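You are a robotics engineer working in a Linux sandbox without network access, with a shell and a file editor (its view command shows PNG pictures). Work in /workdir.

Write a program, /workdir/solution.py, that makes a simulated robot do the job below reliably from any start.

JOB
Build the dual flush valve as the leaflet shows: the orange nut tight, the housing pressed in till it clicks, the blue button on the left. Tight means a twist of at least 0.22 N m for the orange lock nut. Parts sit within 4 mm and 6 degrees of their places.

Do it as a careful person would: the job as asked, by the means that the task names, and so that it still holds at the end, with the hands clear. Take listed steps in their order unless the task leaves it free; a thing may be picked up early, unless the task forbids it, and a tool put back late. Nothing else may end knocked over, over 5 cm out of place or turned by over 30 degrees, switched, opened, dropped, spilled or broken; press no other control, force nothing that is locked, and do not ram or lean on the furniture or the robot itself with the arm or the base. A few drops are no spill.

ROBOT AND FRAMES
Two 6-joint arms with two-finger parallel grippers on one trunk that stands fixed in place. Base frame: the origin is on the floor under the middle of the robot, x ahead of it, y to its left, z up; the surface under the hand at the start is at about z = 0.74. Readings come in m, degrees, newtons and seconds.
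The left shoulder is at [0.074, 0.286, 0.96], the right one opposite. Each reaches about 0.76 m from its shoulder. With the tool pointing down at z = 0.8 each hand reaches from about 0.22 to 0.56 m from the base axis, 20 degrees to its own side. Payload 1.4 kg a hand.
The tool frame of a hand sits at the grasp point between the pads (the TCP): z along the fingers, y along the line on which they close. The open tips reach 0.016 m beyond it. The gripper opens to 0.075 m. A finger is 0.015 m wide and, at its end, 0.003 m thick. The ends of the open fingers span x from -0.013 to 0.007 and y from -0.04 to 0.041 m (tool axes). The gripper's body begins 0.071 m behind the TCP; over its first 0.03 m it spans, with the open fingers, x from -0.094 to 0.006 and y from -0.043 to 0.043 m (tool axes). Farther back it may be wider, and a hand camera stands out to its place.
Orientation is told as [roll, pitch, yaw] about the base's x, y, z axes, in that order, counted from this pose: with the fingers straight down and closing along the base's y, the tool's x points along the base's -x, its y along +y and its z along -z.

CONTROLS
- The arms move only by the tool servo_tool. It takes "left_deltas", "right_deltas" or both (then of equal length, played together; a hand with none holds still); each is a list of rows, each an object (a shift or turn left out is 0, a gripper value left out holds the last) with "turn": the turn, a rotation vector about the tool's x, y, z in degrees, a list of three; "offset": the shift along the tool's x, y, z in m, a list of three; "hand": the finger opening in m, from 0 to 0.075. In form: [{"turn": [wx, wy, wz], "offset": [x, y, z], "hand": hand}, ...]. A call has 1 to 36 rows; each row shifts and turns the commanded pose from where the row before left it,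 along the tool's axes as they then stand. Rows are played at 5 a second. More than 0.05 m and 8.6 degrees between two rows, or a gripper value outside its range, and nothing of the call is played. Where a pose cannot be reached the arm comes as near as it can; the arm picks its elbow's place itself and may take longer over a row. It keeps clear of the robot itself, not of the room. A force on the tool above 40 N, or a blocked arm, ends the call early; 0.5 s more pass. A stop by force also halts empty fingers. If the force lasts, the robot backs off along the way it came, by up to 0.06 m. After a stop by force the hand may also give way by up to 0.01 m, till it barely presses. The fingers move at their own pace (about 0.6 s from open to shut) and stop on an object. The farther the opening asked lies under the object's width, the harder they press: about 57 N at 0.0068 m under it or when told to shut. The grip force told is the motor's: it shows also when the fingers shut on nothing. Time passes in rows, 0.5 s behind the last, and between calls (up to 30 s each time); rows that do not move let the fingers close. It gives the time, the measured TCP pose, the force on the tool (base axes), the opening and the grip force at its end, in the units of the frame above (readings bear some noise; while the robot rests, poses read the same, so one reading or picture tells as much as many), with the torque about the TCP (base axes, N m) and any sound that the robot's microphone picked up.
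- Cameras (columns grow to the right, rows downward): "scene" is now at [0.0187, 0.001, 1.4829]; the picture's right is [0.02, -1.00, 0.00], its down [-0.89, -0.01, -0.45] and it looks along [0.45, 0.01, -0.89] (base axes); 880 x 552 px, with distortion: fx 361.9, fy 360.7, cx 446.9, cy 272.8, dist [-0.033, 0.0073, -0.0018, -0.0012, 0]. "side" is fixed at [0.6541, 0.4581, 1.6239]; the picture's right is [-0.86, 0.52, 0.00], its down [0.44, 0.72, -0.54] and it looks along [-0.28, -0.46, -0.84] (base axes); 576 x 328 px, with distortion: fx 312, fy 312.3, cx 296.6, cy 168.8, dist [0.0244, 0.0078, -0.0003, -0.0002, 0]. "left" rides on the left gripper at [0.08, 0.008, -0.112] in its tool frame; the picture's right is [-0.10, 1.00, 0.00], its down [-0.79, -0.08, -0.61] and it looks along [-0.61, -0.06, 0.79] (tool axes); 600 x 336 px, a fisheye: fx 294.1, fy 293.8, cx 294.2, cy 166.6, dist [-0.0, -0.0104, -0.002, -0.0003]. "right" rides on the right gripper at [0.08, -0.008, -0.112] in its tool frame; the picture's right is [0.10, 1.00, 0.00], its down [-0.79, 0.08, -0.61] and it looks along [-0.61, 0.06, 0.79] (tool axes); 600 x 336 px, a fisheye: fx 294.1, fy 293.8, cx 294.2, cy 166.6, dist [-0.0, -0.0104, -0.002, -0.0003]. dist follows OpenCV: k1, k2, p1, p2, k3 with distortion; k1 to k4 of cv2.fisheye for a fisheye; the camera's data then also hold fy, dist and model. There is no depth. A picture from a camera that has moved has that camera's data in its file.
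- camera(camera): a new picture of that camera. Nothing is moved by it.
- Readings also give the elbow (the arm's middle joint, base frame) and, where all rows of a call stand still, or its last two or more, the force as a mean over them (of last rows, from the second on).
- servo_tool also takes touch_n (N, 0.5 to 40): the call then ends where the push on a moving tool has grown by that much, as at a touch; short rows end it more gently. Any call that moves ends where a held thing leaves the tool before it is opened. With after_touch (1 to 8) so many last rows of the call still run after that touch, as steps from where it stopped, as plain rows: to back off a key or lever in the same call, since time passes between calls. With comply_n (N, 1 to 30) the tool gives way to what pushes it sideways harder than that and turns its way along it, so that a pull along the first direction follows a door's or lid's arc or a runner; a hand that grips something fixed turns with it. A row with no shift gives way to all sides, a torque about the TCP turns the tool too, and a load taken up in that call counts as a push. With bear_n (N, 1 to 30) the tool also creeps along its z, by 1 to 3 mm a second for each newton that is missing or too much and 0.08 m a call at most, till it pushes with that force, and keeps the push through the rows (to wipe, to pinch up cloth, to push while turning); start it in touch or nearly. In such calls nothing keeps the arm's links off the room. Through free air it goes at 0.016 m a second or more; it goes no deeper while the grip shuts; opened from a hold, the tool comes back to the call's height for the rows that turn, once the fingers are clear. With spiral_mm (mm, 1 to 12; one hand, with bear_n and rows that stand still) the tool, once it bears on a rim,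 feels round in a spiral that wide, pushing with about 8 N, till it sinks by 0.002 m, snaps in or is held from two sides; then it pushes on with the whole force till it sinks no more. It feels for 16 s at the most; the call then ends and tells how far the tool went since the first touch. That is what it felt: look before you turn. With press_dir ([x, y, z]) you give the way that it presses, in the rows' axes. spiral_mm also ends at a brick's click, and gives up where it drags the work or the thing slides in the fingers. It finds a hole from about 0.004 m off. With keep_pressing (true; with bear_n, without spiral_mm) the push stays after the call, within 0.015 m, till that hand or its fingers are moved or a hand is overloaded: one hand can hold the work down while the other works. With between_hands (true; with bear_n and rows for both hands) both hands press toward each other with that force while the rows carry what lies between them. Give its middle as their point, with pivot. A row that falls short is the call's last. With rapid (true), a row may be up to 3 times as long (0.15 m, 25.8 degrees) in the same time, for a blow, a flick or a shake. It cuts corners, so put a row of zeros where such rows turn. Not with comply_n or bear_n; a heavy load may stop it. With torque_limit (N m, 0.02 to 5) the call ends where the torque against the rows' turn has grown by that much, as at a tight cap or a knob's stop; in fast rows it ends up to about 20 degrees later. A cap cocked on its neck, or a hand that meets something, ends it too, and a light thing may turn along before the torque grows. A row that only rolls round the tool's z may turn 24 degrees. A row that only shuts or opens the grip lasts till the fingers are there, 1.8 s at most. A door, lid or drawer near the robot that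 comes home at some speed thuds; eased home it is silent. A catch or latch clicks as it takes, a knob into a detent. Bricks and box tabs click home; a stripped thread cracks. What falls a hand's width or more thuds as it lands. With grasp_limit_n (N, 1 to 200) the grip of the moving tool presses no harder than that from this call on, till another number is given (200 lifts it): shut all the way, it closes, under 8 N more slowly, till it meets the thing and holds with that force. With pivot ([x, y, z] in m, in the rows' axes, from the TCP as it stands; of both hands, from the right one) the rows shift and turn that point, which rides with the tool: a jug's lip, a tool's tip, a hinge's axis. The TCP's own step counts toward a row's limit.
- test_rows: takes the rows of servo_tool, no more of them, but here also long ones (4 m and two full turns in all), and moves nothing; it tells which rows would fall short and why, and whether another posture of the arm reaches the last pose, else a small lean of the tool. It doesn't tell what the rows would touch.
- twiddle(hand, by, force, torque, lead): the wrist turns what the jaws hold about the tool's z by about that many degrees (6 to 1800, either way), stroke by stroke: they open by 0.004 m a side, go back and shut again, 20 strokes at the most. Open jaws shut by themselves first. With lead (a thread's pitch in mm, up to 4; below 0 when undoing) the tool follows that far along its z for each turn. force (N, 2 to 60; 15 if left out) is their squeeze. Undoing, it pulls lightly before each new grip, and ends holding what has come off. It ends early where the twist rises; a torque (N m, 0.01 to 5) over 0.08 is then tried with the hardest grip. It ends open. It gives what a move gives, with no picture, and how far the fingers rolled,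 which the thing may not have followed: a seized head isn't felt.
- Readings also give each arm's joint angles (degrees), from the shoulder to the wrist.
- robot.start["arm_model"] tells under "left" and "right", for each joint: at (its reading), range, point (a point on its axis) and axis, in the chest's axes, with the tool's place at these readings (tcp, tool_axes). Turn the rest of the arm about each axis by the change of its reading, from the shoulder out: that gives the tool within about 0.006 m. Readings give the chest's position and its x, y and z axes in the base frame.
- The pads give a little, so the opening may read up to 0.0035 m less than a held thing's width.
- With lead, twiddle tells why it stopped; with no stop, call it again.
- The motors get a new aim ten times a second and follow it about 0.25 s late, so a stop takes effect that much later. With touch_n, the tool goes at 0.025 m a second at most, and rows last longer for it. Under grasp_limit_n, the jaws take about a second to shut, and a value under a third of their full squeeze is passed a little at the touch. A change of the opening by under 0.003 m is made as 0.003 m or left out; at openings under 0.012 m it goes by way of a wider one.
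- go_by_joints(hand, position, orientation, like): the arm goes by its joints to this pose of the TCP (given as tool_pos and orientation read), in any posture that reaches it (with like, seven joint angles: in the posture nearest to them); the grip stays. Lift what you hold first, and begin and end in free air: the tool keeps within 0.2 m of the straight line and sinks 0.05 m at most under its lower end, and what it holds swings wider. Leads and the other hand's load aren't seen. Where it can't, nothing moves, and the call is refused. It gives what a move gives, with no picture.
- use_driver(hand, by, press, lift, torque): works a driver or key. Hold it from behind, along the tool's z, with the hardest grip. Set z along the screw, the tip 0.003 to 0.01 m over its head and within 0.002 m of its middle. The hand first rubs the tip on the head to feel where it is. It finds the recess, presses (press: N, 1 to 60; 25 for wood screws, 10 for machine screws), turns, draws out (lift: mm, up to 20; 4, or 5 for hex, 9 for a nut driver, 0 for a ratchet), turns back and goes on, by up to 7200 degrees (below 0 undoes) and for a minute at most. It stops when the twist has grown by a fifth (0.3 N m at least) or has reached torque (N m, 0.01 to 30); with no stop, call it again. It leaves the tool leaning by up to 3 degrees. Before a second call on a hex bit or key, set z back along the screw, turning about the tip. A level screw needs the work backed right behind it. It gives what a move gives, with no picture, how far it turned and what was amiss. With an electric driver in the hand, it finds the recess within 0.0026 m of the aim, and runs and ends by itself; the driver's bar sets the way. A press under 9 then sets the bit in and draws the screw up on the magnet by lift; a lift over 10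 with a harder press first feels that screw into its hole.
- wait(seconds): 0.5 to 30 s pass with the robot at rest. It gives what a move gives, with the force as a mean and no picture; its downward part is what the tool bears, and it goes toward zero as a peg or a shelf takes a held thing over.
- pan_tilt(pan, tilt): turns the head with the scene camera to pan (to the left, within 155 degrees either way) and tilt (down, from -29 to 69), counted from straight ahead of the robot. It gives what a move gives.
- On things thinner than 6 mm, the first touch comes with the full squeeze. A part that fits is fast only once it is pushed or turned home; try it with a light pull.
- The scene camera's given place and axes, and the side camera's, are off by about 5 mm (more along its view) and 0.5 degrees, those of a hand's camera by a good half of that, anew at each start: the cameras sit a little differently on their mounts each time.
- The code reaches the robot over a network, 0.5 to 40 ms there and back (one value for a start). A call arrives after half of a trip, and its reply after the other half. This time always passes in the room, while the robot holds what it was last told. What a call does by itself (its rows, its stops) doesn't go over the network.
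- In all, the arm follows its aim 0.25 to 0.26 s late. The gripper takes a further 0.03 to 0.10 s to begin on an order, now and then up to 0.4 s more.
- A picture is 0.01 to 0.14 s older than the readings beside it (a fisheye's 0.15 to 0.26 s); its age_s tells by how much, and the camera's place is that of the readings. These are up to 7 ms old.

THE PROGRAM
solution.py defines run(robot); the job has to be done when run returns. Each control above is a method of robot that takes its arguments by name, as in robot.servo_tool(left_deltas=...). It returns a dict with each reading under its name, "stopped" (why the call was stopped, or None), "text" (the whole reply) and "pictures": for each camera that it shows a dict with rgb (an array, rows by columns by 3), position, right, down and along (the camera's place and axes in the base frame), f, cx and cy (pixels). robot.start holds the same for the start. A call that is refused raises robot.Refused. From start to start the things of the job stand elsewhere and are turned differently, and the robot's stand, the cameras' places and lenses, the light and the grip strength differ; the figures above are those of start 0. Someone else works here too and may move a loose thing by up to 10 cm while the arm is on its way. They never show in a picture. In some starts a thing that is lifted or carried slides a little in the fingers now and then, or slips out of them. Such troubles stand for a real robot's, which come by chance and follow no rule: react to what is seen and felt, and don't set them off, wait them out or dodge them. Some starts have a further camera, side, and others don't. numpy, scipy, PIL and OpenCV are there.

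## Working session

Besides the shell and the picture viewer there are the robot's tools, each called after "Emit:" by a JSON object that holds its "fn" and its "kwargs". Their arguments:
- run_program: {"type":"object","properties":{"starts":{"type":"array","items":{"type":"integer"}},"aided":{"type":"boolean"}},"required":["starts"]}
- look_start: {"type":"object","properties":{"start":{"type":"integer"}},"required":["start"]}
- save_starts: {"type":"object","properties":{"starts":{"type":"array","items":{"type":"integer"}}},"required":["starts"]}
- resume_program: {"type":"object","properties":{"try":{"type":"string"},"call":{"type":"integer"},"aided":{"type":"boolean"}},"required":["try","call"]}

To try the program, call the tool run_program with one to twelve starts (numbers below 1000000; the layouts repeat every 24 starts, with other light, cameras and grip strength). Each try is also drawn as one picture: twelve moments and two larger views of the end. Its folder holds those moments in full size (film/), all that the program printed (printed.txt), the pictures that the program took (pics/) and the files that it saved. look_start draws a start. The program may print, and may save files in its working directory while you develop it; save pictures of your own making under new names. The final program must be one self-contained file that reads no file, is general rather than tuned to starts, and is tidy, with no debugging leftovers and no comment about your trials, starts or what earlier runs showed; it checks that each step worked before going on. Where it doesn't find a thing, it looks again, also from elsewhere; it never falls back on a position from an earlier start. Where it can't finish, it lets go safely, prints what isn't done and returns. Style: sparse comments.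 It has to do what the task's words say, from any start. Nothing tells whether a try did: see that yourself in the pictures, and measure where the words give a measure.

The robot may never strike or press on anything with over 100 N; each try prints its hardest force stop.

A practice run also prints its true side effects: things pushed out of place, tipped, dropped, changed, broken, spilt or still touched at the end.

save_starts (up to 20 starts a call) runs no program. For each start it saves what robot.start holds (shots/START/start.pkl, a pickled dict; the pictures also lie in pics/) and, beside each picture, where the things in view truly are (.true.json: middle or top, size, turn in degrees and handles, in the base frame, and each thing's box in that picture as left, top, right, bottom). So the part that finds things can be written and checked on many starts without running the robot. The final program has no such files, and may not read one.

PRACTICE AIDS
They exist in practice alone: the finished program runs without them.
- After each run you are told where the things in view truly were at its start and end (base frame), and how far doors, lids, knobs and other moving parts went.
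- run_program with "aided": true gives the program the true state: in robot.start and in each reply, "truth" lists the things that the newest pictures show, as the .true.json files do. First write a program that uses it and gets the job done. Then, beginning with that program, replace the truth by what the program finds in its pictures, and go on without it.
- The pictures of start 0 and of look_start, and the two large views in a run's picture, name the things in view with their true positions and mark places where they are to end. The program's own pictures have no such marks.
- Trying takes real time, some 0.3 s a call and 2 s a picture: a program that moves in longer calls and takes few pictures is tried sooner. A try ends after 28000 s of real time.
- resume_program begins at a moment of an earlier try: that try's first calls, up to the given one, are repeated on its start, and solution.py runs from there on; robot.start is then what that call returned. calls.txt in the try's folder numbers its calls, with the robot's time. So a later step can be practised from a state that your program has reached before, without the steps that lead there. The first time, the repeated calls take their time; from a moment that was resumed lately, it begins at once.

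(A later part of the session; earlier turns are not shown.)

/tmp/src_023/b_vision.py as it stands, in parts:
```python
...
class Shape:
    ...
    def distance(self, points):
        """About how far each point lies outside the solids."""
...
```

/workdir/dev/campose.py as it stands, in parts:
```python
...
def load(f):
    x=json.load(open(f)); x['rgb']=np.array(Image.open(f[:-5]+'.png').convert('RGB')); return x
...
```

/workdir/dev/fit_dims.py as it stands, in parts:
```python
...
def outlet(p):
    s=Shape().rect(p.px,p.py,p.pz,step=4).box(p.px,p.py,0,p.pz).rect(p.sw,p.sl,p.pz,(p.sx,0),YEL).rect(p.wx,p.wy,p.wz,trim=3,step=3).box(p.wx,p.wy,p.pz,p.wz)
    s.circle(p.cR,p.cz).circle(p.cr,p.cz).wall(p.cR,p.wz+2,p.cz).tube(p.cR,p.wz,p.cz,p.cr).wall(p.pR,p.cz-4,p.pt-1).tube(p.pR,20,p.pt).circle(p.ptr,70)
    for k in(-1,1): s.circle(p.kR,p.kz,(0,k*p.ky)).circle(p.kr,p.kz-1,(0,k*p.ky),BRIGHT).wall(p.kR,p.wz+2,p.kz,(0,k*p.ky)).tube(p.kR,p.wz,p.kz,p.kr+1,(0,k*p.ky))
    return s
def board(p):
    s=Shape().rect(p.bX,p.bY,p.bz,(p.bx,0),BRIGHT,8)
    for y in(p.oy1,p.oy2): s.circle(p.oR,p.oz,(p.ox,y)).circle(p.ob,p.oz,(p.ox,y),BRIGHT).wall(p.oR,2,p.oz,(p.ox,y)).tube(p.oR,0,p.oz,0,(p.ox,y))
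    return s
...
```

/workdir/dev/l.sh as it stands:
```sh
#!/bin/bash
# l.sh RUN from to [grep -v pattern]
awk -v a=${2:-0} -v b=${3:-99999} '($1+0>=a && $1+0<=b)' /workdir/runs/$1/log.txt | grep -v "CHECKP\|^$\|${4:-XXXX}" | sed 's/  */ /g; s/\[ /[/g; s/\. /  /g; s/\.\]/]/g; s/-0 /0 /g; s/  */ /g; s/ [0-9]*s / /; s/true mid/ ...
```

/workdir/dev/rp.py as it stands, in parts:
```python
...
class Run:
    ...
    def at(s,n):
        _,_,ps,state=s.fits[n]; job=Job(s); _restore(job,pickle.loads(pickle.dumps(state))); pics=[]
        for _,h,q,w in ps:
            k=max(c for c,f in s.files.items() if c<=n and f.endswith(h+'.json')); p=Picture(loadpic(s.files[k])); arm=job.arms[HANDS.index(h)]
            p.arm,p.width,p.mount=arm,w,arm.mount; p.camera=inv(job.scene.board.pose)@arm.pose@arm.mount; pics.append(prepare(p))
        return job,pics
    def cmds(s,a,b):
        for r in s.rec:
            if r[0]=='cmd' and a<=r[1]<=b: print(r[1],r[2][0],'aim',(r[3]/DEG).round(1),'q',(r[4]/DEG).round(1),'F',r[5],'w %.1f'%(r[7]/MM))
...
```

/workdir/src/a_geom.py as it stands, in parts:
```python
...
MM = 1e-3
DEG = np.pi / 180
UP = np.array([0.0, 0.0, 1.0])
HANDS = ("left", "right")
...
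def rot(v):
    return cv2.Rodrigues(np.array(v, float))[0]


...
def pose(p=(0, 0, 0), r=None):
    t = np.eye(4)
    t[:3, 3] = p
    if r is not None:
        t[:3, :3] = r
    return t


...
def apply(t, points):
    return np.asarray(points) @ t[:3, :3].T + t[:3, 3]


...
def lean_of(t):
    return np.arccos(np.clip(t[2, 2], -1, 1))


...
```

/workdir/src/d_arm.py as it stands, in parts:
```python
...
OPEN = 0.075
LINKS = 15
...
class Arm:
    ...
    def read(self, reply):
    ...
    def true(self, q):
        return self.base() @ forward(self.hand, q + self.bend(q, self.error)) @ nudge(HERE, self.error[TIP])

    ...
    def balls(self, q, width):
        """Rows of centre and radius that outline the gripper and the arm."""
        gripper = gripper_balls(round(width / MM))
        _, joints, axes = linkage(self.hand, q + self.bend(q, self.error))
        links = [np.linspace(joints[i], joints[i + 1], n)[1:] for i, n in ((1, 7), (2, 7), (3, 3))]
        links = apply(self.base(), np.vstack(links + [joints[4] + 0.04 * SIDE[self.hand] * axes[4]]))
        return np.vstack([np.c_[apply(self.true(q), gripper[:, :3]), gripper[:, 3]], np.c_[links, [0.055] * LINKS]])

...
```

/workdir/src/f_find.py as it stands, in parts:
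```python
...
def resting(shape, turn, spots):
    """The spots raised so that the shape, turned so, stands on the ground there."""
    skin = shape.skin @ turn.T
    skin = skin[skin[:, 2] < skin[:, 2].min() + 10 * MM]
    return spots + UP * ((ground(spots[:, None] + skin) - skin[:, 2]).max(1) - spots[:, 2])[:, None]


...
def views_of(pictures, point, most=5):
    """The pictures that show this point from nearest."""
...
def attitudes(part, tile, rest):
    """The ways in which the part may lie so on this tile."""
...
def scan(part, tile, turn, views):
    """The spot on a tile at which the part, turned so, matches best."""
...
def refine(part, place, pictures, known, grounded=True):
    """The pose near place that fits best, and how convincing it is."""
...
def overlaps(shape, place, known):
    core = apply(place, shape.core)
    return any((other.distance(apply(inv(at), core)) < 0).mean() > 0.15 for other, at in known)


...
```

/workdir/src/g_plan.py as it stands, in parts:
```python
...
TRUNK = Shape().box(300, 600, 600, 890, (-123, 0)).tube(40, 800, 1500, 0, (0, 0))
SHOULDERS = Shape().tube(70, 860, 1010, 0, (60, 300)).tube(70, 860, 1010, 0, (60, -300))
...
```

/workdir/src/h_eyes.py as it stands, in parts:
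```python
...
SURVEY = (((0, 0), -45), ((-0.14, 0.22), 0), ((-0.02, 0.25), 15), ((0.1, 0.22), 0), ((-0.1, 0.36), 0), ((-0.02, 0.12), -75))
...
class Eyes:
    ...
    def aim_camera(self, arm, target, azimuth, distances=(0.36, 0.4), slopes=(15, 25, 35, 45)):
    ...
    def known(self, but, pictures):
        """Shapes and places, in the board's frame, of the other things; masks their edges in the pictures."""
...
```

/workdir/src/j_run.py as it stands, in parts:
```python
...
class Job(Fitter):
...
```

View /tmp/v1.png

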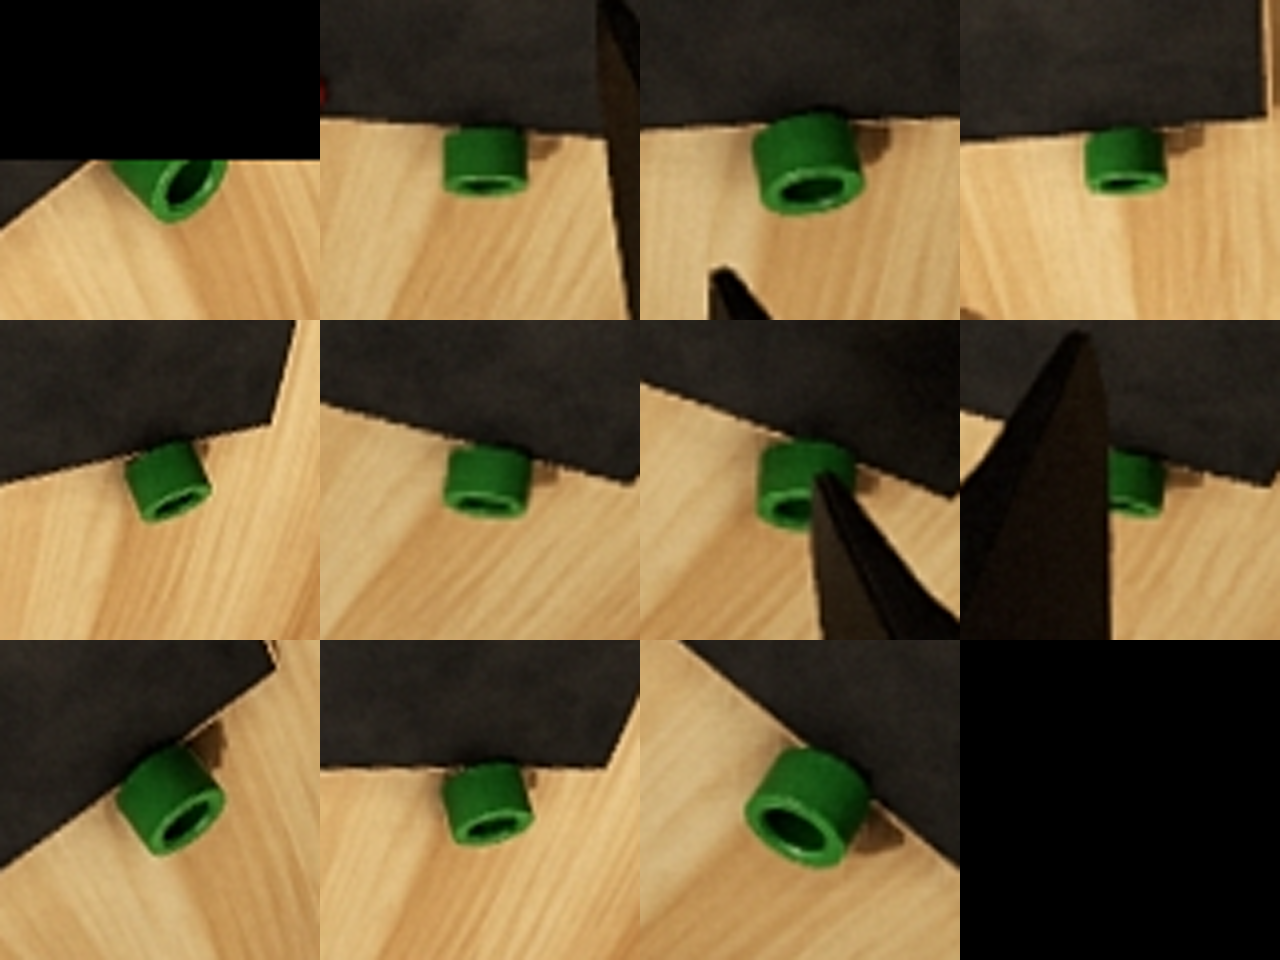

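```bash
cd /workdir; cat > /tmp/v2.py <<'EOF'
exec(open('/workdir/dev/rp.py').read())
R=Run('025_start96'); pics=[]
for n in [n for n in R.fits if 10<=n<=36]: job,p=R.at(n); pics+=p
part=job.parts[2]; known=job.known(part,pics)
tile=np.array([.13,.32,0]); views=views_of(pics,tile+10*MM*UP,4); print(len(views))
for turn in attitudes(part,tile,np.eye(3)):
    s,pl=scan(part,tile,turn,views); r=refine(part,pl,pics,known)
    print('%.2f'%s,(apply(pl,part.shape.middle)/MM).round(0),'%.0f'%(lean_of(pl)/DEG),overlaps(part.shape,pl,known),'-> %.2f'%r[0],(apply(r[1],part.shape.middle)/MM).round(0),'%.0f'%(lean_of(r[1])/DEG))
t=pose((.139,.325,.007),rot((0,23*DEG,0)))@pose(-part.shape.middle)
r=refine(part,t,pics,known); print('true',overlaps(part.shape,t,known),'%.2f'%r[0],(apply(r[1],part.shape.middle)/MM).round(0),'%.0f'%(lean_of(r[1])/DEG))
print(resting(part.shape,t[:3,:3],t[None,:3,3]),t[:3,3])
print([ (type(s).__name__,(s.distance(apply(inv(at),apply(t,part.shape.core)))<0).mean()) for s,at in known])
print(job.scene.board.state,job.scene.outlet.state)
EOF
python /tmp/v2.py; grep -n "def board_shape" -A12 src/c_shapes.py; grep -n "def float_shape" -A8 src/c_shapes.py
```

```text
3
0.15 [136. 326.  10.] 0 False -> 0.56 [138. 326.   7.] 23
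0.24 [136. 326.   9.] 11 False -> 0.56 [138. 326.   7.] 23
0.31 [140. 326.   7.] 22 False -> 0.56 [140. 327.   6.] 23
true False 0.56 [139. 327.   6.] 23
[[ 0.14  0.33 -0.  ]] [ 0.14  0.33 -0.  ]
[('Shape', np.float64(0.0)), ('Shape', np.float64(0.0)), ('Shape', np.float64(0.0)), ('Shape', np.float64(0.0))]
[ 0.41 -0.02  0.  ] [ 0.41 -0.02 -0.  ]
67:def board_shape():
68-    s = Shape().rect(*MAT_HALF, 0, (MAT_X, 0), BRIGHT, 8).box(150, 390, -9, 0, (MAT_X, 0))
69-    for at in PEGS:
70-        s.circle(13, 25.6, at).circle(2.9, 25.6, at, BRIGHT).wall(13, 2, 25.6, at).tube(13, 0, 25.6, 2.9, at)
71-    for at in HOLDERS:
72-        s.circle(11.1, 13.7, at).wall(11.1, 1, 13.7, at).tube(11.1, 0, 13.7, 6.2, at)
73-    return s
74-
75-
76-def sleeve(shape, outer, z0, z1, bore):
77-    return shape.circle(outer, z0).circle(outer, z1).wall(outer, z0, z1).tube(outer, z0, z1, bore)
78-
79-
90:def float_shape(height):
91-    s = sleeve(Shape(), 17.5, 0, height, 11.3).filled_ring(14.5, 3, height - 3)
92-    return s.circle(11.3, height - 0.3).circle(11.3, 0.3)
93-
94-
95-def cage_shape():
96-    s = sleeve(sleeve(Shape(), 24.7, 0, 4, 18.5), 21.5, 73, 82, 18.5).filled_ring(21, 2, 78)
97-    return s.circle(18.5, 82).circle(18.5, 0).wall(21.5, 8, 73).tube(21.5, 4, 73, 18.5)
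98-
```

```bash
cd /workdir; sed -n 22,50p runs/025_start96/log.txt | cut -c1-170; sed -n 268,281p runs/025_start96/log.txt | cut -c1-170
```

```text
  33   76s   fit r B384/0.70 O602/0.65 z 1.6 zp 0.0
  35   81s   fit r B383/0.78 O595/0.62 z 2.0 zp 0.0
  36   86s   search blue button 0 0.51 [  95. -125.   24.] 0.19 [-128.   38.   19.] 3s
  36   86s   search green button 0 0.42 [ 145. -237.   15.] 0.20 [ 136. -236.   19.] 3s
  36   86s   search green button 90 0.36 [147. 320.   4.] 0.36 [134. 334.  10.] 3s
  36   86s   search green button 180 0.26 [145. 325.  20.] 0.25 [135. 322.  23.] 2s
  36   86s   search blue float 0 0.63 [-125.   39.   15.] 0.63 [-125.   39.   15.] 1s
  36   86s   search green float 0 0.16 [149. 327.  -1.] 0.07 [ 147. -242.    8.] 2s
  36   86s   search green float 90 0.26 [124. 327.  17.] 0.15 [123. 326.  17.] 7s
  36   86s   search orange nut 0 0.66 [-15. 242.   9.] 0.00 [-172.  457.    0.] 2s
  36   86s   search red seal 0 0.64 [112. 238.   7.] 0.08 [-22. 267.   7.] 2s
  36   86s   search cage 0 0.60 [ 55. 138.  40.] 0.20 [ 148. -161.   43.] 13s
  36   86s   search overflow tube 0 0.60 [-122.  -67.   40.] 0.32 [-125.  -62.   43.] 19s
  36   86s   search button housing 0 0.55 [ -74. -192.   12.] 0.35 [ -82. -210.   12.] 128s
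  36   86s   search bridge 0 0.73 [ -95. -298.    5.] 0.06 [-160. -510.   -4.] 125s
  36   86s     red seal [111.6 238.2   0.    0.    0.    0. ] true mid [112. 237.   7.] tilt 0 yaw -24.0 err [-0.4  1.2  0.4]
  36   86s     overflow tube [-122.3  -67.9    0.     0.     0.     0. ] true mid [-122.  -68.   40.] tilt 0 yaw -33.0 err [-0.3  0.1 -0. ]
  36   86s     green float [120.3 336.2  18.5  22.3 -52.5 -86.8] true mid [139. 325.   7.] tilt 23 yaw -117.0 err [-14.8   2.1  10.5]
  36   86s     blue float [-125.4   38.6    0.     0.     0.     0.2] true mid [-125.   38.   15.] tilt 0 yaw -11.0 err [-0.4  0.6 -0. ]
  36   86s     cage [ 54.5 138.    0.    0.    0.    7.4] true mid [ 55. 137.  41.] tilt 0 yaw 109.0 err [-0.5  1.  -0. ]
  36   86s     orange nut [-14.9 242.    0.    0.    0.    7.5] true mid [-15. 241.   9.] tilt 0 yaw 107.0 err [0.1 1.  0.5]
  36   86s     left leg [  65.  -240.4    0.     0.     0.     0. ] true mid [  65. -240.   68.] tilt 0 yaw -90.0 err [-0.  -0.4  0. ]
  36   86s     right leg [  64.1 -300.4    0.     0.     0.     0. ] true mid [  65. -300.   68.] tilt 0 yaw -90.0 err [-0.9 -0.4  0. ]
  36   86s     bridge [ -94.8 -298.5    0.     0.     0.   128.3] true mid [ -95. -298.    5.] tilt 0 yaw 38.0 err [ 0.2 -0.5  0.5]
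  36   86s     button housing [ -74.2 -192.1    0.     0.     0.   112. ] true mid [ -74. -192.   12.] tilt 0 yaw 22.0 err [-0.2 -0.1  0.1]
  36   86s     blue button [  95.1 -125.1    0.     0.     0.    63.2] true mid [  94. -125.   24.] tilt 0 yaw -117.0 err [ 1.1 -0.1 -0.1]
  36   86s     green button [ 99.  322.1  15.7  56.   -1.1  -0. ] true mid [ 144. -237.   15.] tilt 0 yaw 40.0 err [-21.7 558.6  -4.4]
  36   86s CHECKPOINT
  36   86s INSTALL red seal 
 239  522s   search green float 0 0.18 [149. 329.  -2.] 0.08 [147. 336.  -1.] 1s
 239  522s   search green float 90 0.14 [129. 323.  16.] 0.12 [127. 325.  18.] 1s
 239  522s     red seal [ -0.3   0.6  30.8   0.1  -0.1 -30. ] true mid [ 0.  0. 38.] tilt 0 yaw -52.0 err [-0.3  0.6  0.2]
 239  522s     overflow tube [-0.3 -0.1 45.8  0.1  0.2 15. ] true mid [ 0.  0. 86.] tilt 0 yaw -12.0 err [-0.2  0.1 -0.2]
 239  522s     green float None
 239  522s     blue float [-125.5   38.7    0.     0.     0.     0.1] true mid [-125.   38.   15.] tilt 0 yaw -11.0 err [-0.5  0.7 -0. ]
 239  522s     cage [ 54.5 138.1   0.    0.    0.    7.4] true mid [ 55. 137.  41.] tilt 0 yaw 108.0 err [-0.5  1.1 -0. ]
 239  522s     orange nut [-15.  242.    0.    0.    0.    7.5] true mid [-15. 241.   9.] tilt 0 yaw 107.0 err [0.  1.  0.5]
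 239  522s     left leg [  64.9 -240.4    0.     0.     0.     0. ] true mid [  65. -240.   68.] tilt 0 yaw -90.0 err [-0.1 -0.4  0. ]
 239  522s     right leg [  64.1 -300.3    0.     0.     0.     0. ] true mid [  65. -300.   68.] tilt 0 yaw -90.0 err [-0.9 -0.3  0. ]
 239  522s     bridge [ -94.9 -298.5    0.     0.     0.   128.3] true mid [ -95. -298.    5.] tilt 0 yaw 38.0 err [ 0.1 -0.5  0.5]
 239  522s     button housing [ -74.2 -192.1    0.     0.     0.   112. ] true mid [ -74. -192.   12.] tilt 0 yaw 22.0 err [-0.2 -0.1  0.1]
 239  522s     blue button [  95.1 -125.     0.     0.     0.    63.2] true mid [  94. -125.   24.] tilt 0 yaw -117.0 err [ 1.1 -0.  -0.1]
 239  522s     green button [ 98.9 322.2  15.7  56.   -1.2  -0. ] true mid [ 144. -237.   15.] tilt 0 yaw 40.0 err [-21.7 558.7  -4.4]
```

```bash
cd /workdir; cat > /tmp/v3.py <<'EOF'
exec(open('/workdir/dev/rp.py').read())
R=Run('025_start96'); R.cmds(259,266)
job,p=R.at(262); arm=job.arms[1]; job.scene.blind=True
side=-1; (x,y),az=SURVEY[1]
def fol(path,**k):
    for i,q in enumerate(path):
        b=arm.balls(q,OPEN); d=TRUNK.distance(b[:,:3])-b[:,3]; s=SHOULDERS.distance(b[:-LINKS,:3])-b[:-LINKS,3]
        print(i,(q/DEG).round(0),arm.true(q)[:3,3].round(3),'trunk %.0f'%(d.min()/MM),d.argmin()-len(b),b[d.argmin()].round(3),'sh %.0f'%(s.min()/MM))
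    return True
arm.follow=fol
job.aim_camera(arm,apply(job.scene.board.pose,(x,y*side,0)),(az-25)*side*DEG)
R=Run('025_start119'); R.cmds(163,176)
EOF
python /tmp/v3.py; python - <<'EOF'
import json,glob
for s in range(24):
    T={}
    for f in glob.glob('/workdir/shots/%d/pics/*.true.json'%s)+glob.glob('/workdir/shots/%d/*.true.json'%s):
        d=json.load(open(f)); d=d['things'] if isinstance(d,dict) and 'things' in d else d
        for t in d: T[t['name']]=t
    o=[t for t in T.values() if 'outlet' in t['name']]
    if o: print(s,[(n,round((t['centre'][0]-o[0]['centre'][0])*1e3)) for n,t in T.items() if t['centre'][0]-o[0]['centre'][0]>.122])
EOF
```

```text
260 l aim [-22.5 -37.5 129.4  42.8  73.7 -16. ] q [-22.3 -37.1 128.7  43.5  73.7 -16.6] F [ 2.5 -0.4  3.9] w 74.6
261 r aim [ 32.1  15.7  90.5  59.6  80.1 -45. ] q [ 31.8  15.   91.1  59.2  79.6 -44.5] F [-4.9 -3.5 -2.5] w 74.9
265 r aim [ 24.  -36.1 115.2  82.8  91.8   4.5] q [ 24.3 -36.4 116.2  82.2  91.7   4.9] F [-2.6 -0.8 -4.7] w 74.9
266 r aim [-23.1 -39.  129.6  42.9  73.9 -19.5] q [-22.7 -38.9 129.1  43.8  74.5 -18.8] F [2.9 1.3 2.9] w 74.9
0 [ 32.  14.  92.  59.  80. -44.] [ 0.37 -0.12  0.96] trunk 60 -15 [ 0.1  -0.29  1.    0.06] sh 199
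1 [ 31.  12.  93.  60.  80. -42.] [ 0.37 -0.12  0.96] trunk 60 -15 [ 0.1  -0.29  1.    0.06] sh 191
2 [ 31.  11.  94.  60.  80. -41.] [ 0.36 -0.13  0.97] trunk 61 -15 [ 0.1  -0.29  1.01  0.06] sh 183
3 [ 31.   9.  96.  60.  81. -39.] [ 0.35 -0.14  0.97] trunk 61 -15 [ 0.1  -0.29  1.01  0.06] sh 173
4 [ 31.   7.  98.  61.  81. -37.] [ 0.34 -0.14  0.97] trunk 61 -15 [ 0.1  -0.29  1.01  0.06] sh 162
5 [ 30.   4.  99.  61.  82. -35.] [ 0.34 -0.15  0.98] trunk 61 -15 [ 0.1  -0.29  1.01  0.06] sh 150
6 [ 30.   1. 101.  62.  82. -33.] [ 0.33 -0.16  0.98] trunk 62 -15 [ 0.09 -0.29  1.01  0.06] sh 138
7 [ 30.  -1. 104.  62.  83. -30.] [ 0.32 -0.17  0.98] trunk 61 -15 [ 0.09 -0.29  1.01  0.06] sh 125
8 [ 29.  -5. 106.  63.  84. -27.] [ 0.3  -0.17  0.99] trunk 61 -15 [ 0.09 -0.29  1.01  0.06] sh 112
9 [ 29.  -8. 108.  63.  84. -25.] [ 0.29 -0.18  0.99] trunk 61 -15 [ 0.09 -0.29  1.01  0.06] sh 100
10 [ 28. -11. 111.  64.  85. -22.] [ 0.28 -0.19  0.99] trunk 61 -15 [ 0.09 -0.3   1.01  0.06] sh 88
11 [ 28. -14. 113.  64.  86. -19.] [ 0.27 -0.2   0.99] trunk 60 -15 [ 0.08 -0.3   1.    0.06] sh 77
12 [ 28. -17. 116.  65.  86. -16.] [ 0.26 -0.21  0.99] trunk 59 -15 [ 0.08 -0.3   1.    0.06] sh 68
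13 [ 27. -21. 118.  65.  87. -13.] [ 0.24 -0.21  0.99] trunk 59 -15 [ 0.08 -0.3   1.    0.06] sh 60
14 [ 27. -24. 121.  66.  88. -11.] [ 0.23 -0.22  0.99] trunk 58 -15 [ 0.08 -0.3   1.    0.06] sh 54
15 [ 26. -27. 123.  67.  89.  -8.] [ 0.22 -0.23  0.98] trunk 57 -15 [ 0.08 -0.3   1.    0.06] sh 51
16 [ 26. -30. 125.  67.  89.  -5.] [ 0.21 -0.23  0.98] trunk 56 -15 [ 0.07 -0.3   1.    0.06] sh 47
17 [ 26. -32. 127.  68.  90.  -3.] [ 0.2  -0.24  0.98] trunk 55 -15 [ 0.07 -0.3   1.    0.06] sh 43
18 [ 25. -35. 129.  68.  90.  -1.] [ 0.2  -0.24  0.97] trunk 54 -15 [ 0.07 -0.3   1.    0.06] sh 39
19 [ 25. -37. 131.  68.  91.   1.] [ 0.19 -0.25  0.97] trunk 53 -15 [ 0.07 -0.3   1.    0.06] sh 35
20 [ 25. -39. 132.  69.  91.   3.] [ 0.18 -0.25  0.97] trunk 52 -15 [ 0.07 -0.3   1.    0.06] sh 31
21 [ 24. -41. 133.  69.  92.   4.] [ 0.18 -0.25  0.96] trunk 51 -15 [ 0.07 -0.31  1.    0.06] sh 28
22 [ 24. -42. 135.  69.  92.   6.] [ 0.17 -0.26  0.96] trunk 50 -15 [ 0.07 -0.31  0.99  0.06] sh 25
23 [ 24. -43. 135.  70.  92.   7.] [ 0.17 -0.26  0.96] trunk 49 -15 [ 0.07 -0.31  0.99  0.06] sh 22
165 l aim [-21.2 -35.1 126.8  45.3  74.7 -14.9] q [-20.4 -34.9 128.3  44.1  76.  -14. ] F [ 2.  -2.4 -4. ] w 75.2
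168 r aim [68.8 65.  25.8 67.6 87.1 -3.4] q [68.8 64.1 25.8 67.5 87.1 -3.4] F [ -3.7 -11.5  -1.6] w 48.8
171 r aim [68.7 64.1 26.9 67.2 86.7 -4.9] q [68.8 63.9 25.5 67.5 86.8 -5. ] F [-1.7 -5.2 -0.9] w 48.8
172 r aim [ 65.7  37.6  80.6  20.8  73.6 -17.3] q [ 66.   39.7  79.7  21.4  74.2 -16.7] F [ 4.4  9.4 -1. ] w 48.8
173 r aim [ 65.9  45.   86.6   9.9  73.7 -17.3] q [ 66.1  43.8  85.8  10.7  74.3 -16.5] F [-0.4  0.6  2.1] w 48.8
175 r aim [ 65.7  36.5  78.1  23.7  73.6 -17.4] q [ 65.8  38.3  79.1  22.9  74.1 -17. ] F [-0.1 -0.1 -3.7] w 48.8
176 r aim [-23.2 -37.6 128.9  44.7  73.4 -14.3] q [-22.6 -37.5 128.1  43.8  74.  -14.8] F [3.9 0.7 3.4] w 48.8
0 [('green valve float', 139), ('green push button', 144), ('valve leaflet', 300)]
1 [('valve leaflet', 270)]
2 [('overflow tube', 127)]
3 [('valve leaflet', 268)]
4 []
5 [('red valve seal', 124)]
6 []
7 []
8 [('blue push button', 123), ('valve leaflet', 270)]
9 [('valve leaflet', 256)]
10 [('valve leaflet', 293)]
11 [('overflow tube', 145), ('blue push button', 127), ('valve leaflet', 278)]
12 [('green push button', 125)]
13 [('valve leaflet', 262)]
14 [('valve leaflet', 280)]
15 [('orange lock nut', 124), ('valve leaflet', 295)]
16 [('green push button', 126)]
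17 [('green push button', 123)]
18 [('valve leaflet', 283)]
19 []
21 [('green valve float', 127), ('blue push button', 125), ('valve leaflet', 298)]
22 [('blue push button', 127), ('valve leaflet', 291)]
23 [('valve leaflet', 273)]
```

```bash
cd /workdir; cat > /tmp/v4.py <<'EOF'
exec(open('/workdir/dev/rp.py').read())
job=Job(Run); A=dict(zip(HANDS,job.arms)); sh=[]; rv=[]
for d in sorted(glob.glob('runs/02[345]_start*')):
    if not os.path.exists(d+'/rec.pkl'): continue
    Q={}
    for r in pickle.load(open(d+'/rec.pkl','rb')):
        if r[0]!='cmd': continue
        h,q=r[2],r[3]
        if h in Q and np.abs(Q[h][0]-q).max()<3*DEG: continue
        b=A[h].balls(q,r[7]); Q[h]=(q,b)
        sh.append(((SHOULDERS.distance(b[:-LINKS,:3])-b[:-LINKS,3]).min()/MM,d[5:],r[1],h,(q/DEG).round(0)))
        if len(Q)==2:
            a,c=Q['left'][1],Q['right'][1]; D=cdist(a[:,:3],c[:,:3])-a[:,3:]-c[:,3]; i,j=np.unravel_index(D.argmin(),D.shape)
            rv.append((D.min()/MM,d[5:],r[1],h,i-len(a),j-len(c),(Q['left'][0]/DEG).round(0),(Q['right'][0]/DEG).round(0)))
for x in sorted(sh,key=lambda x:x[0])[:14]: print('%.0f'%x[0],*x[1:])
for x in sorted(rv,key=lambda x:x[0])[:22]: print('%.0f'%x[0],*x[1:])
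EOF
python /tmp/v4.py; grep -h "would meet\|leant" runs/02[345]*/log.txt | cut -c1-200 | sed 's/.*(row/row/' | sort | uniq -c
```

```text
      1  851 1646s REPLY None the left forearm leant on something, up to 6 N
      1  853 1648s REPLY None the right forearm leant on something, up to 5 N
      1 row 10: the arm would meet the other arm; short by 0.004 m and 1.0 degrees)
      1 row 11: the arm would meet the other arm; short by 0.002 m and 4.0 degrees) / the left forearm leant on somethin
      1 row 1: the arm would meet the other arm; short by 0.004 m and 0.0 degrees) / the right forearm leant on somethin
      1 row 1: the arm would meet the other arm; short by 0.005 m and 2.0 degrees)
      1 row 23: the arm would meet the robot's body; short by 0.004 m and 1.0 degrees)
      3 row 24: the arm would meet the robot's body; short by 0.004 m and 1.0 degrees)
      3 row 24: the arm would meet the robot's body; short by 0.005 m and 1.0 degrees)
      1 row 2: the arm would meet the other arm; short by 0.008 m and 0.0 degrees) / the right forearm leant on somethin
      1 row 2: the arm would meet the other arm; short by 0.009 m and 0.0 degrees) / the right forearm leant on somethinTraceback (most recent call last):
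  File "/tmp/v4.py", line 4, in <module>
    if not os.path.exists(d+'/rec.pkl'): continue
           ^^
NameError: name 'os' is not defined. Did you forget to import 'os'?
```

```bash
cd /workdir; sed -i '1a import os' /tmp/v4.py; python /tmp/v4.py; grep -H "would meet the other\|leant" runs/02[345]*/log.txt | cut -c1-60
```

```text
3 023_start61 101 left [-11.   3. 144.  32.  90.   4.]
6 023_start61 99 left [-11.  -3. 138.  43.  90.   5.]
13 023_start56 333 left [-12.  -9. 142.  41.  89. -26.]
14 023_start56 335 left [-12.  -5. 146.  35.  88. -27.]
17 025_start96 449 right [ -8. -31. 132.  63.  95.  19.]
17 025_start96 560 right [ -8. -31. 132.  63.  95.  18.]
17 025_start96 338 right [ -8. -31. 132.  63.  95.  19.]
17 023_start61 996 left [-32. -30. 131.  63.  81. -31.]
17 025_start96 893 right [ -8. -31. 132.  63.  95.  19.]
17 023_start61 97 left [-11.  -9. 127.  60.  90.   6.]
18 025_start96 782 right [ -8. -31. 132.  63.  95.  18.]
18 025_start96 671 right [ -8. -31. 132.  63.  95.  19.]
18 025_start96 629 right [-28. -32. 132.  64.  83. -29.]
18 024_start94 211 right [-37. -27. 129.  60.  83. -19.]
8 025_start119 168 right -47 -1 [-21. -35. 127.  45.  75. -15.] [69. 65. 26. 68. 87. -3.]
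14 023_start66 1429 right -92 -146 [ 17.  -1. 105.  41.  74. -26.] [49. 10. 95. 29. 92.  7.]
15 023_start54 892 right -147 -7 [ 66.   6. 110.  19. 129.  33.] [ 29.  41.  74.  61.  75. -59.]
16 023_start66 1248 right -92 -146 [ 16.  -1. 104.  41.  74. -26.] [49. 10. 95. 29. 93.  7.]
16 023_start66 1392 right -92 -146 [ 16.   1. 103.  41.  73. -26.] [48. 12. 94. 29. 92.  7.]
20 024_start88 364 right -101 -7 [ 62.  -4. 120.  18. 125.  32.] [ 35.  48.  60.  66.  76. -54.]
22 023_start54 888 right -101 -7 [ 66.   6. 110.  19. 129.  33.] [ 29.  40.  71.  62.  74. -59.]
22 023_start61 961 right -92 -148 [ 37.  -3. 109.  35.  85.  -6.] [ 46. -15. 121.  26.  92.  -0.]
22 025_start105 916 right -101 -8 [ 74.   4. 113.  27. 134.  42.] [ 36.  38.  79.  65.  83. -55.]
23 023_start56 891 right -149 -1 [  2. -18. 133.  33.  47. -44.] [ 53.  41.  67.  53. 114.  50.]
23 023_start61 935 right -92 -148 [ 37.  -3. 109.  35.  85.  -6.] [ 46. -15. 121.  25.  91.  -1.]
23 023_start61 1078 right -92 -148 [ 36.  -3. 109.  35.  84.  -6.] [ 46. -15. 121.  26.  91.  -0.]
23 023_start61 980 right -92 -148 [ 37.  -3. 109.  35.  85.  -6.] [ 46. -15. 121.  26.  92.  -0.]
23 023_start56 908 right -149 -1 [  2. -18. 133.  33.  47. -44.] [ 53.  42.  67.  52. 114.  50.]
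23 023_start66 491 left -4 -146 [ 25.  31. 102.  24.  88.  -5.] [ 40.  14. 103.  20.  76. -10.]
23 023_start61 1151 right -92 -148 [ 36.  -3. 109.  35.  85.  -6.] [ 46. -15. 121.  26.  92.  -0.]
23 023_start61 1178 right -92 -148 [ 36.  -3. 109.  35.  85.  -6.] [ 46. -15. 120.  26.  92.  -0.]
23 023_start66 487 left -3 -146 [25. 28. 98. 31. 88. -5.] [ 40.  14. 103.  20.  76. -10.]
23 023_start61 1031 right -92 -148 [ 36.  -3. 108.  35.  84.  -6.] [ 46. -15. 121.  25.  91.  -0.]
24 023_start61 1125 right -92 -148 [ 37.  -3. 109.  35.  85.  -6.] [ 46. -15. 121.  26.  91.  -0.]
24 025_start105 1060 right -149 -30 [ 29.   7. 116.  12.  52. -33.] [ 35.  25.  73.  65. 103.  34.]
25 023_start54 808 right -101 -7 [ 66.   6. 110.  19. 129.  33.] [ 29.  39.  68.  65.  75. -58.]
runs/023_start66/log.txt: 850 1646s REPLY None left hand out
runs/023_start66/log.txt: 851 1646s REPLY None the left fore
runs/023_start66/log.txt: 852 1647s REPLY None right hand ou
runs/023_start66/log.txt: 853 1648s REPLY None the right for
runs/023_start66/log.txt: 854 1649s REPLY None right hand ou
runs/023_start66/log.txt: 856 1650s REPLY None right hand ou
runs/025_start119/log.txt: 166  345s REPLY None right hand o
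runs/025_start119/log.txt: 169  349s REPLY None right hand o
```

```bash
cd /workdir; for d in runs/025_start*; do echo -n "${d#runs/} "; awk '/ PLUNGE /{k=$4; if($4=="button")k="hous"; if($5=="button")k=substr($4,1,1)"B"; if($5=="with")k="top"; if($5=="leg")k="leg"; if($5=="float")k="fl"; if(!(k in c))o[++n]=k; c[k]++} / RELEASE (blue|green) button/{r++} END{for(i=1;i<=n;i++)printf "%s:%d ",o[i],c[o[i]]; print "releases",r}' $d/log.txt; done; for s in 98 110; do grep "PICK button housing\|OBSERVE button housing\|TROUBLE\|snap" runs/025_start$s/log.txt | cut -c1-140; done
```

```text
025_start105 red:1 overflow:1 fl:2 cage:1 orange:1 leg:2 bridge:1 hous:2 bB:1 gB:1 releases 2
025_start108 red:1 overflow:1 fl:2 cage:1 orange:1 leg:2 bridge:1 hous:1 bB:2 gB:1 releases 2
025_start110 red:1 overflow:1 fl:3 cage:1 orange:1 leg:2 bridge:1 hous:25 bB:1 gB:1 releases 2
025_start111 red:1 overflow:1 fl:2 cage:1 orange:1 leg:2 bridge:1 hous:2 bB:1 gB:1 releases 2
025_start112 red:1 overflow:1 fl:2 cage:1 orange:1 leg:2 bridge:1 hous:9 bB:1 gB:1 releases 2
025_start115 red:1 overflow:1 fl:2 cage:1 orange:1 leg:2 bridge:1 hous:1 bB:1 gB:1 releases 2
025_start117 red:1 overflow:1 fl:2 cage:1 orange:1 leg:2 bridge:1 hous:3 bB:1 gB:1 releases 2
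025_start118 red:1 overflow:1 fl:2 cage:1 orange:1 leg:2 bridge:1 hous:1 bB:1 gB:1 releases 2
025_start119 red:1 overflow:1 fl:2 cage:1 orange:1 leg:2 bridge:1 hous:2 bB:1 gB:1 releases 2
025_start96 red:1 overflow:1 releases 
025_start97 red:1 overflow:1 fl:2 cage:1 orange:1 leg:2 bridge:1 hous:2 bB:1 gB:1 releases 2
025_start98 red:1 overflow:1 fl:2 cage:1 orange:1 leg:2 bridge:1 hous:11 bB:1 gB:1 releases 2
 845 1696s PICK button housing left [[ 0.38 -0.17  0.78] az -57 t 50] 0.0340 0.0480
 858 1732s OBSERVE button housing 
1468 2428s TROUBLE it does not go in
1483 2479s PICK button housing right [[ 0.38 -0.03  0.78] az 90 t 40] 0.0340 0.0480
1497 2516s OBSERVE button housing 
1565 2603s REPLY None heard: snap
 342  630s TROUBLE it is not where it was
 788 1621s PICK button housing right [[ 0.4  -0.25  0.78] az 56 t 20] 0.0340 0.0480
 801 1663s OBSERVE button housing 
1073 1982s TROUBLE it does not go in
1089 2035s PICK button housing right [[0.28 0.03 0.78] az 90 t 20] 0.0340 0.0480
1110 2081s OBSERVE button housing 
1386 2402s TROUBLE it does not go in
1401 2455s PICK button housing left [[0.28 0.03 0.78] az -90 t 20] 0.0340 0.0480
1417 2495s OBSERVE button housing 
1783 2914s REPLY None heard: snap
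```

```bash
cd /workdir; awk '/ PLUNGE button housing/{print prev2; print prev; p=1} p&&/plunged/{print; p=0} /  button housing [0-9]/{prev2=$0} /  bridge [0-9]/{prev=$0}' runs/025_start110/log.txt | tail -75 | sed 's/  */ /g; s/\[ /[/g; s/true mid/T/; s/button housing/H/; s/ [0-9]*s / /' | cut -c1-135 | awk 'NR<=27 || NR>54'
```

```text
 815 H 346/0.55/0.46 [0.6 0.1 157. 0.1 -0.5 -179.5] T [0. 0. 169.] tilt 1 yaw -89.0 err [0.6 0. 0.1]
 815 bridge 253/0.60/0.57 [0.1 -0.1 140.7 0.1 0. 179.9] T [0. 0. 146.] tilt 0 yaw -90.0 err [0.1 -0.1 0.2]
 817 plunged [0. 0.3 148.3 0.8 0.3 -179.6] F [-7.3 -6.2 -0.4]
 834 H 346/0.52/0.44 [0.8 -0.1 156.1 0.4 0.3 -179.8] T [0. 0. 168.] tilt 1 yaw -90.0 err [0.9 -0.1 0.2]
 834 bridge 227/0.60/0.56 [0.3 -0.1 140.6 0. 0. -180. ] T [0. 0. 146.] tilt 0 yaw -90.0 err [0.3 -0.1 0.1]
 836 plunged [-0.2 -0.9 150.1 1. 1. -179.8] F [-5.1 -4.3 0.8]
 896 H 349/0.53/0.47 [1.7 0.6 156.2 -0.1 0.6 178.9] T [1. 0. 168.] tilt 2 yaw -91.0 err [0.7 0.7 0.3]
 896 bridge 241/0.58/0.54 [0.4 -0. 140.6 0.1 -0. -180. ] T [0. 0. 146.] tilt 0 yaw -91.0 err [0.4 -0. 0.1]
 898 plunged [1.7 0.6 149.4 0.4 1.2 178.9] F [-5.5 -4.2 0.7]
 915 H 346/0.54/0.44 [-0. 0.2 156.3 0.3 0.6 -179.2] T [-1. 0. 168.] tilt 1 yaw -89.0 err [1. 0.4 0.4]
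 915 bridge 233/0.59/0.57 [0.4 -0. 140.6 0. -0. -179.8] T [0. 0. 146.] tilt 0 yaw -90.0 err [0.4 -0. 0.1]
 917 plunged [0.2 0.6 150.2 0.8 1.2 -179.2] F [-7.4 -6.1 -0.9]
 944 H 351/0.55/0.48 [0.9 -0.7 155.8 0.5 0.7 -179.9] T [0. -1. 168.] tilt 2 yaw -90.0 err [1. 0.5 -0.1]
 944 bridge 223/0.60/0.57 [0.4 -0. 140.6 0. -0. -179.9] T [0. 0. 146.] tilt 0 yaw -90.0 err [0.4 -0. 0.1]
 946 plunged [0. -1.6 150.3 1. 1.3 -179.8] F [-5. -4.5 0.6]
 960 H 347/0.54/0.46 [0.4 0.3 155.7 0.5 0.4 -179.3] T [0. 0. 168.] tilt 1 yaw -89.0 err [0.5 0.4 -0.2]
 960 bridge 224/0.60/0.57 [0.4 -0.1 140.6 0.1 -0. -179.9] T [0. 0. 146.] tilt 0 yaw -90.0 err [0.4 -0.1 0.1]
 962 plunged [-0.2 0.1 149.9 0.8 1.2 -179.5] F [-4.9 -4. 0.6]
1030 H 353/0.56/0.47 [0.1 0.2 158.6 0.3 0.7 179.3] T [0. 0. 171.] tilt 2 yaw -90.0 err [0.2 0.3 -0.3]
1030 bridge 270/0.61/0.61 [0.4 -0. 140.6 0.1 -0. 180. ] T [0. 0. 146.] tilt 0 yaw -90.0 err [0.4 -0. 0.1]
1032 plunged [-0.6 -0.2 149.5 1.1 1.6 179.1] F [-2.8 -1.7 2.6]
1048 H 346/0.53/0.45 [1.6 -0. 155.7 0.4 1. 179.6] T [1. 0. 168.] tilt 2 yaw -90.0 err [0.7 0.2 -0.2]
1048 bridge 229/0.62/0.58 [0.5 0.2 140.6 0. 0. -179.8] T [0. 1. 146.] tilt 0 yaw -90.0 err [0.5 -0.8 0.1]
1050 plunged [2.2 0.1 150.2 0.8 1.5 179.5] F [-7.9 -6.8 -1.5]
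1067 H 348/0.58/0.51 [0.5 1.1 157.7 0.3 0.5 -178.9] T [0. 1. 170.] tilt 1 yaw -89.0 err [0.6 0.2 -0.2]
1067 bridge 277/0.63/0.59 [0.1 0.2 140.6 0. 0.1 -179.9] T [-1. 1. 146.] tilt 0 yaw -90.0 err [1.1 -0.8 0.1]
1068 plunged [-0.4 0.9 149.2 0.9 1.4 -178.9] F [-5.8 -5.6 -1.1]
1483 H 337/0.54/0.42 [0.2 0.6 156.4 -0. -0. -179.3] T [-1. 1. 169.] tilt 1 yaw -89.0 err [1.1 -0.4 -0.5]
1483 bridge 231/0.62/0.61 [0.1 0.2 140.6 0. -0. 179.9] T [-1. 1. 146.] tilt 0 yaw -90.0 err [1.1 -0.8 0.1]
1495 plunged [1.6 -0.3 149.9 -0.1 -0.6 178.2] F [-4.7 3. 0.8]
1544 H 338/0.57/0.45 [0.5 0.3 156.3 0.3 -0.2 -179.5] T [-1. 1. 169.] tilt 1 yaw -89.0 err [1.6 -0.8 -0.6]
1544 bridge 230/0.62/0.62 [0.1 0.2 140.6 0. 0. -179.9] T [-1. 1. 146.] tilt 0 yaw -90.0 err [1.1 -0.8 0.1]
1546 plunged [2.1 -1.2 149.9 0.6 -0.6 -179.4] F [-5.7 3.7 -0.1]
1593 H 341/0.55/0.44 [1.2 0.4 156.6 0.6 -0.5 -179.7] T [0. 1. 169.] tilt 0 yaw -89.0 err [1.3 -0.7 -0.3]
1593 bridge 248/0.58/0.58 [0.1 0.2 140.6 0. -0. -180. ] T [-1. 0. 146.] tilt 0 yaw -90.0 err [1.1 0.2 0.1]
1595 plunged [0.4 -0.9 150.4 1.4 -0.9 -179.7] F [-4.7 3.4 0.9]
1630 H 337/0.56/0.46 [-0.2 0.2 155.2 0.3 -0.3 179.6] T [-2. 1. 167.] tilt 0 yaw -90.0 err [1.8 -0.9 0.3]
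1630 bridge 227/0.59/0.59 [0.3 0. 140.6 0. -0. 179.9] T [-1. 0. 146.] tilt 0 yaw -90.0 err [1.3 0. 0.1]
1632 plunged [-0.1 -0.3 150.3 0.9 -0.7 179.7] F [-5.8 2.7 1.4]
1693 H 342/0.56/0.46 [1.2 1.2 156.7 0.5 -0.8 -179.8] T [0. 1. 169.] tilt 1 yaw -90.0 err [1.3 0. -0.2]
1693 bridge 245/0.56/0.56 [0.2 -0. 140.6 0. -0. 180. ] T [-1. 0. 146.] tilt 0 yaw -90.0 err [1.2 -0. 0.1]
1697 plunged [0.3 0.3 150.7 1.4 -1.1 -179.8] F [-5.1 1.4 0.6]
1744 H 337/0.55/0.45 [0.2 0.7 154.6 0.4 -0.6 179.8] T [-1. 1. 167.] tilt 0 yaw -90.0 err [1.3 -0.4 -0.3]
1744 bridge 223/0.59/0.59 [0.2 0. 140.6 0. -0. -180. ] T [-1. 0. 146.] tilt 0 yaw -90.0 err [1.2 0. 0.1]
1756 plunged [-0.5 -0.7 150.3 1.1 -0.8 179.1] F [-4.9 3.1 1. ]
1769 H 340/0.55/0.46 [0.5 -0.3 156.3 0.5 -0.2 -179.4] T [-1. 0. 168.] tilt 0 yaw -89.0 err [1.6 -0.4 0.4]
1769 bridge 232/0.61/0.60 [0.4 0.1 140.6 0.1 -0. 179.9] T [-1. 0. 146.] tilt 0 yaw -90.0 err [1.4 0.1 0.1]
1771 plunged [1.5 -1.4 150.2 1.1 -0.9 -179.4] F [-7.3 4.7 0. ]
```

```bash
cd /workdir; W=140 dev/l.sh 025_start110 801 868 "fit \|RECONS"
```

```text
 801 OBSERVE button housing 
 802 THREAD button housing 0.1515 0.1440
 802 ALIGN button housing 0.1515 
 804 button housing 352/0.51/0.45 [2.4 -2.8 187.7 -0.3 0.2 179.4] T [2 -3 200] tilt 1 yaw -90.0 err [0.3 0.2 -0.2]
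 804 bridge 298/0.56/0.55 [0.3 0 140.7 0.1 0 179.9] T [0 0 146] tilt 0 yaw -90.0 err [0.3 0 0.2]
 805 g [-1 -1.7 -3.8 -0.2 0.3 0 ] [-0.5 -1.6 166.7 0.3 0.2 179.9] F [9.1 5.9 1.4]
 807 button housing 349/0.54/0.47 [-0.3 -2.5 166.1 0.6 0.2 -180 ] T [-1 -3 178] tilt 0 yaw -90.0 err [0.9 0.5 0.2]
 807 bridge 286/0.59/0.54 [0.2 -0.1 140.7 0.1 0 179.9] T [0 0 146] tilt 0 yaw -90.0 err [0.2 -0.1 0.2]
 808 g [-0.6 -0.3 -2.6 -0.2 0.2 -0.1] [-0.1 -0.1 154.9 0.2 0.2 179.8] F [10.2 6.4 2.5]
 809 settle 1 1.0 [-0.4 -0.3 -1.4 -0.2 0.1 0.2]
 811 button housing 346/0.52/0.46 [0 0.1 155.2 0.4 -0.3 -179.9] T [0 0 167] tilt 0 yaw -90.0 err [0 0.1 0.3]
 811 bridge 227/0.59/0.50 [0.2 -0.1 140.7 0.1 0 179.9] T [0 0 146] tilt 0 yaw -90.0 err [0.2 -0.1 0.2]
 813 settle 2 0.8 [-0.2 0.2 0.3 0.2 0 0.5]
 815 button housing 346/0.55/0.46 [0.6 0.1 157 0.1 -0.5 -179.5] T [0 0 169] tilt 1 yaw -89.0 err [0.6 0 0.1]
 815 bridge 253/0.60/0.57 [0.1 -0.1 140.7 0.1 0 179.9] T [0 0 146] tilt 0 yaw -90.0 err [0.1 -0.1 0.2]
 815 aligned [0.5 0.2 5.5 0.5 0.1 0.6]
 815 PLUNGE button housing 0.1515
 817 plunged [0 0.3 148.3 0.8 0.3 -179.6] F [-7.3 -6.2 -0.4]
 817 DRIVE button housing 0.1440 
 818 g [1.5 0.7 5.3 0.5 -0.4 -0.3] [1.5 0.7 150.1 -0.4 -0.5 179.7] F [9.5 5.9 4.9] push 0
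 819 g [0.9 -1.2 1.4 -0.2 -0.3 -0.1] [1 -1.2 147.9 -0.3 0.2 179.9] F [1.6 0.4 7.3] push 3
 820 g [0.1 0.1 3.6 0.1 -0.2 -0.1] [0.1 0.1 148 -0.2 -0.1 179.9] F [1.1 0.3 8.3] push 3
 823 button housing 312/0.55/0.47 [0.9 0 150.1 -0.4 -0.5 179.8] T [0 -1 162] tilt 1 yaw -90.0 err [0.8 0.9 0.2]
 823 bridge 197/0.55/0.45 [0.6 0.1 140.6 0 0 -179.8] T [0 0 147] tilt 1 yaw -90.0 err [0.6 0.1 -0.9]
 824 g [-0.6 -0.1 -0.7 -0.1 0.2 -0.1] [0 0 158.8 0.2 0.1 -179.9] F [-10 -8.1 -3.7]
 824 ALIGN button housing 0.1515 
 826 button housing 347/0.56/0.48 [0.4 -0.7 159.7 0.1 0.2 -179.9] T [0 -1 172] tilt 1 yaw -90.0 err [0.4 0.3 -0.2]
 826 bridge 272/0.61/0.58 [0.4 -0.1 140.7 0 0 180 ] T [0 0 146] tilt 0 yaw -90.0 err [0.4 -0.1 0.2]
 832 settle 6 0.3 [-0.1 0.1 -0.5 -0.4 0.3 0.2]
 834 button housing 346/0.52/0.44 [0.8 -0.1 156.1 0.4 0.3 -179.8] T [0 0 168] tilt 1 yaw -90.0 err [0.9 -0.1 0.2]
 834 bridge 227/0.60/0.56 [0.3 -0.1 140.6 0 0 -180 ] T [0 0 146] tilt 0 yaw -90.0 err [0.3 -0.1 0.1]
 834 aligned [0.4 0 4.6 -0.3 0.4 0.2]
 834 PLUNGE button housing 0.1515
 836 plunged [-0.2 -0.9 150.1 1 1 -179.8] F [-5.1 -4.3 0.8]
 836 DRIVE button housing 0.1440 
 837 g [1.1 1.4 4.6 0.5 -0.5 0 ] [1.3 1.3 151.2 -0.5 -0.5 -180 ] F [9.5 5.2 3 ] push 0
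 838 g [0.4 0.5 1.4 0.3 -0.2 -0.2] [0.7 0.4 149.1 -0.2 -0.3 179.8] F [3.2 2.1 7.3] push 3
 839 g [0.4 0.6 3.4 0.4 -0.2 0 ] [0.5 0.6 149 -0.2 -0.4 180 ] F [3.9 3.8 8.9] push 3
 842 button housing 316/0.54/0.49 [0.7 1.4 150.3 -0.1 -0.9 180 ] T [0 1 163] tilt 1 yaw -90.0 err [0.7 0.2 -0.6]
 842 bridge 194/0.60/0.49 [2.1 1.8 140.7 -1 0.2 179.1] T [1 2 147] tilt 1 yaw -91.0 err [1.1 -0.2 -0.8]
 843 g [-1.4 -0.9 0.9 0 0 0.1] [0.6 1 160.4 0 0 179.2] F [-9.1 -8.9 -4 ]
 843 ALIGN button housing 0.1515 
 845 button housing 347/0.56/0.50 [1.1 0.3 161.3 -0.2 0 179.2] T [1 0 173] tilt 1 yaw -91.0 err [0.1 0.3 0.4]
 845 bridge 277/0.63/0.63 [1.2 0.1 140.8 0.3 0.2 179.1] T [0 0 146] tilt 0 yaw -91.0 err [1.2 0.1 0.3]
 850 settle 5 0.9 [0 -0.4 -0.7 -0.7 0 -0.8]
 852 button housing 348/0.55/0.47 [2.1 -0.4 156.3 0.1 0.9 178.4] T [2 -1 168] tilt 2 yaw -92.0 err [0.1 0.8 0.4]
 852 bridge 240/0.54/0.52 [0.5 0 140.7 0 0 180 ] T [0 0 146] tilt 0 yaw -91.0 err [0.5 0 0.2]
 862 settle 10 1.4 [-0.6 0.1 -1 -0.8 0.3 0.5]
 864 button housing 347/0.52/0.45 [0.7 0.2 155.6 0.3 0.7 -179.5] T [0 0 168] tilt 2 yaw -89.0 err [0.8 0.4 -0.3]
 864 bridge 226/0.59/0.56 [0.5 -0.1 140.6 0.1 0 -180 ] T [0 0 146] tilt 0 yaw -91.0 err [0.5 -0.1 0.1]
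 866 settle 2 1.0 [-0.3 -0.2 -1.3 -0.8 0.1 0.8]
 868 button housing 346/0.52/0.44 [1.5 -0.2 155.4 0.1 0.8 -179.2] T [1 0 168] tilt 2 yaw -89.0 err [0.5 0 -0.5]
 868 bridge 223/0.60/0.56 [0.5 -0.1 140.7 0.1 0 -179.9] T [0 0 146] tilt 0 yaw -91.0 err [0.5 -0.1 0.2]
```

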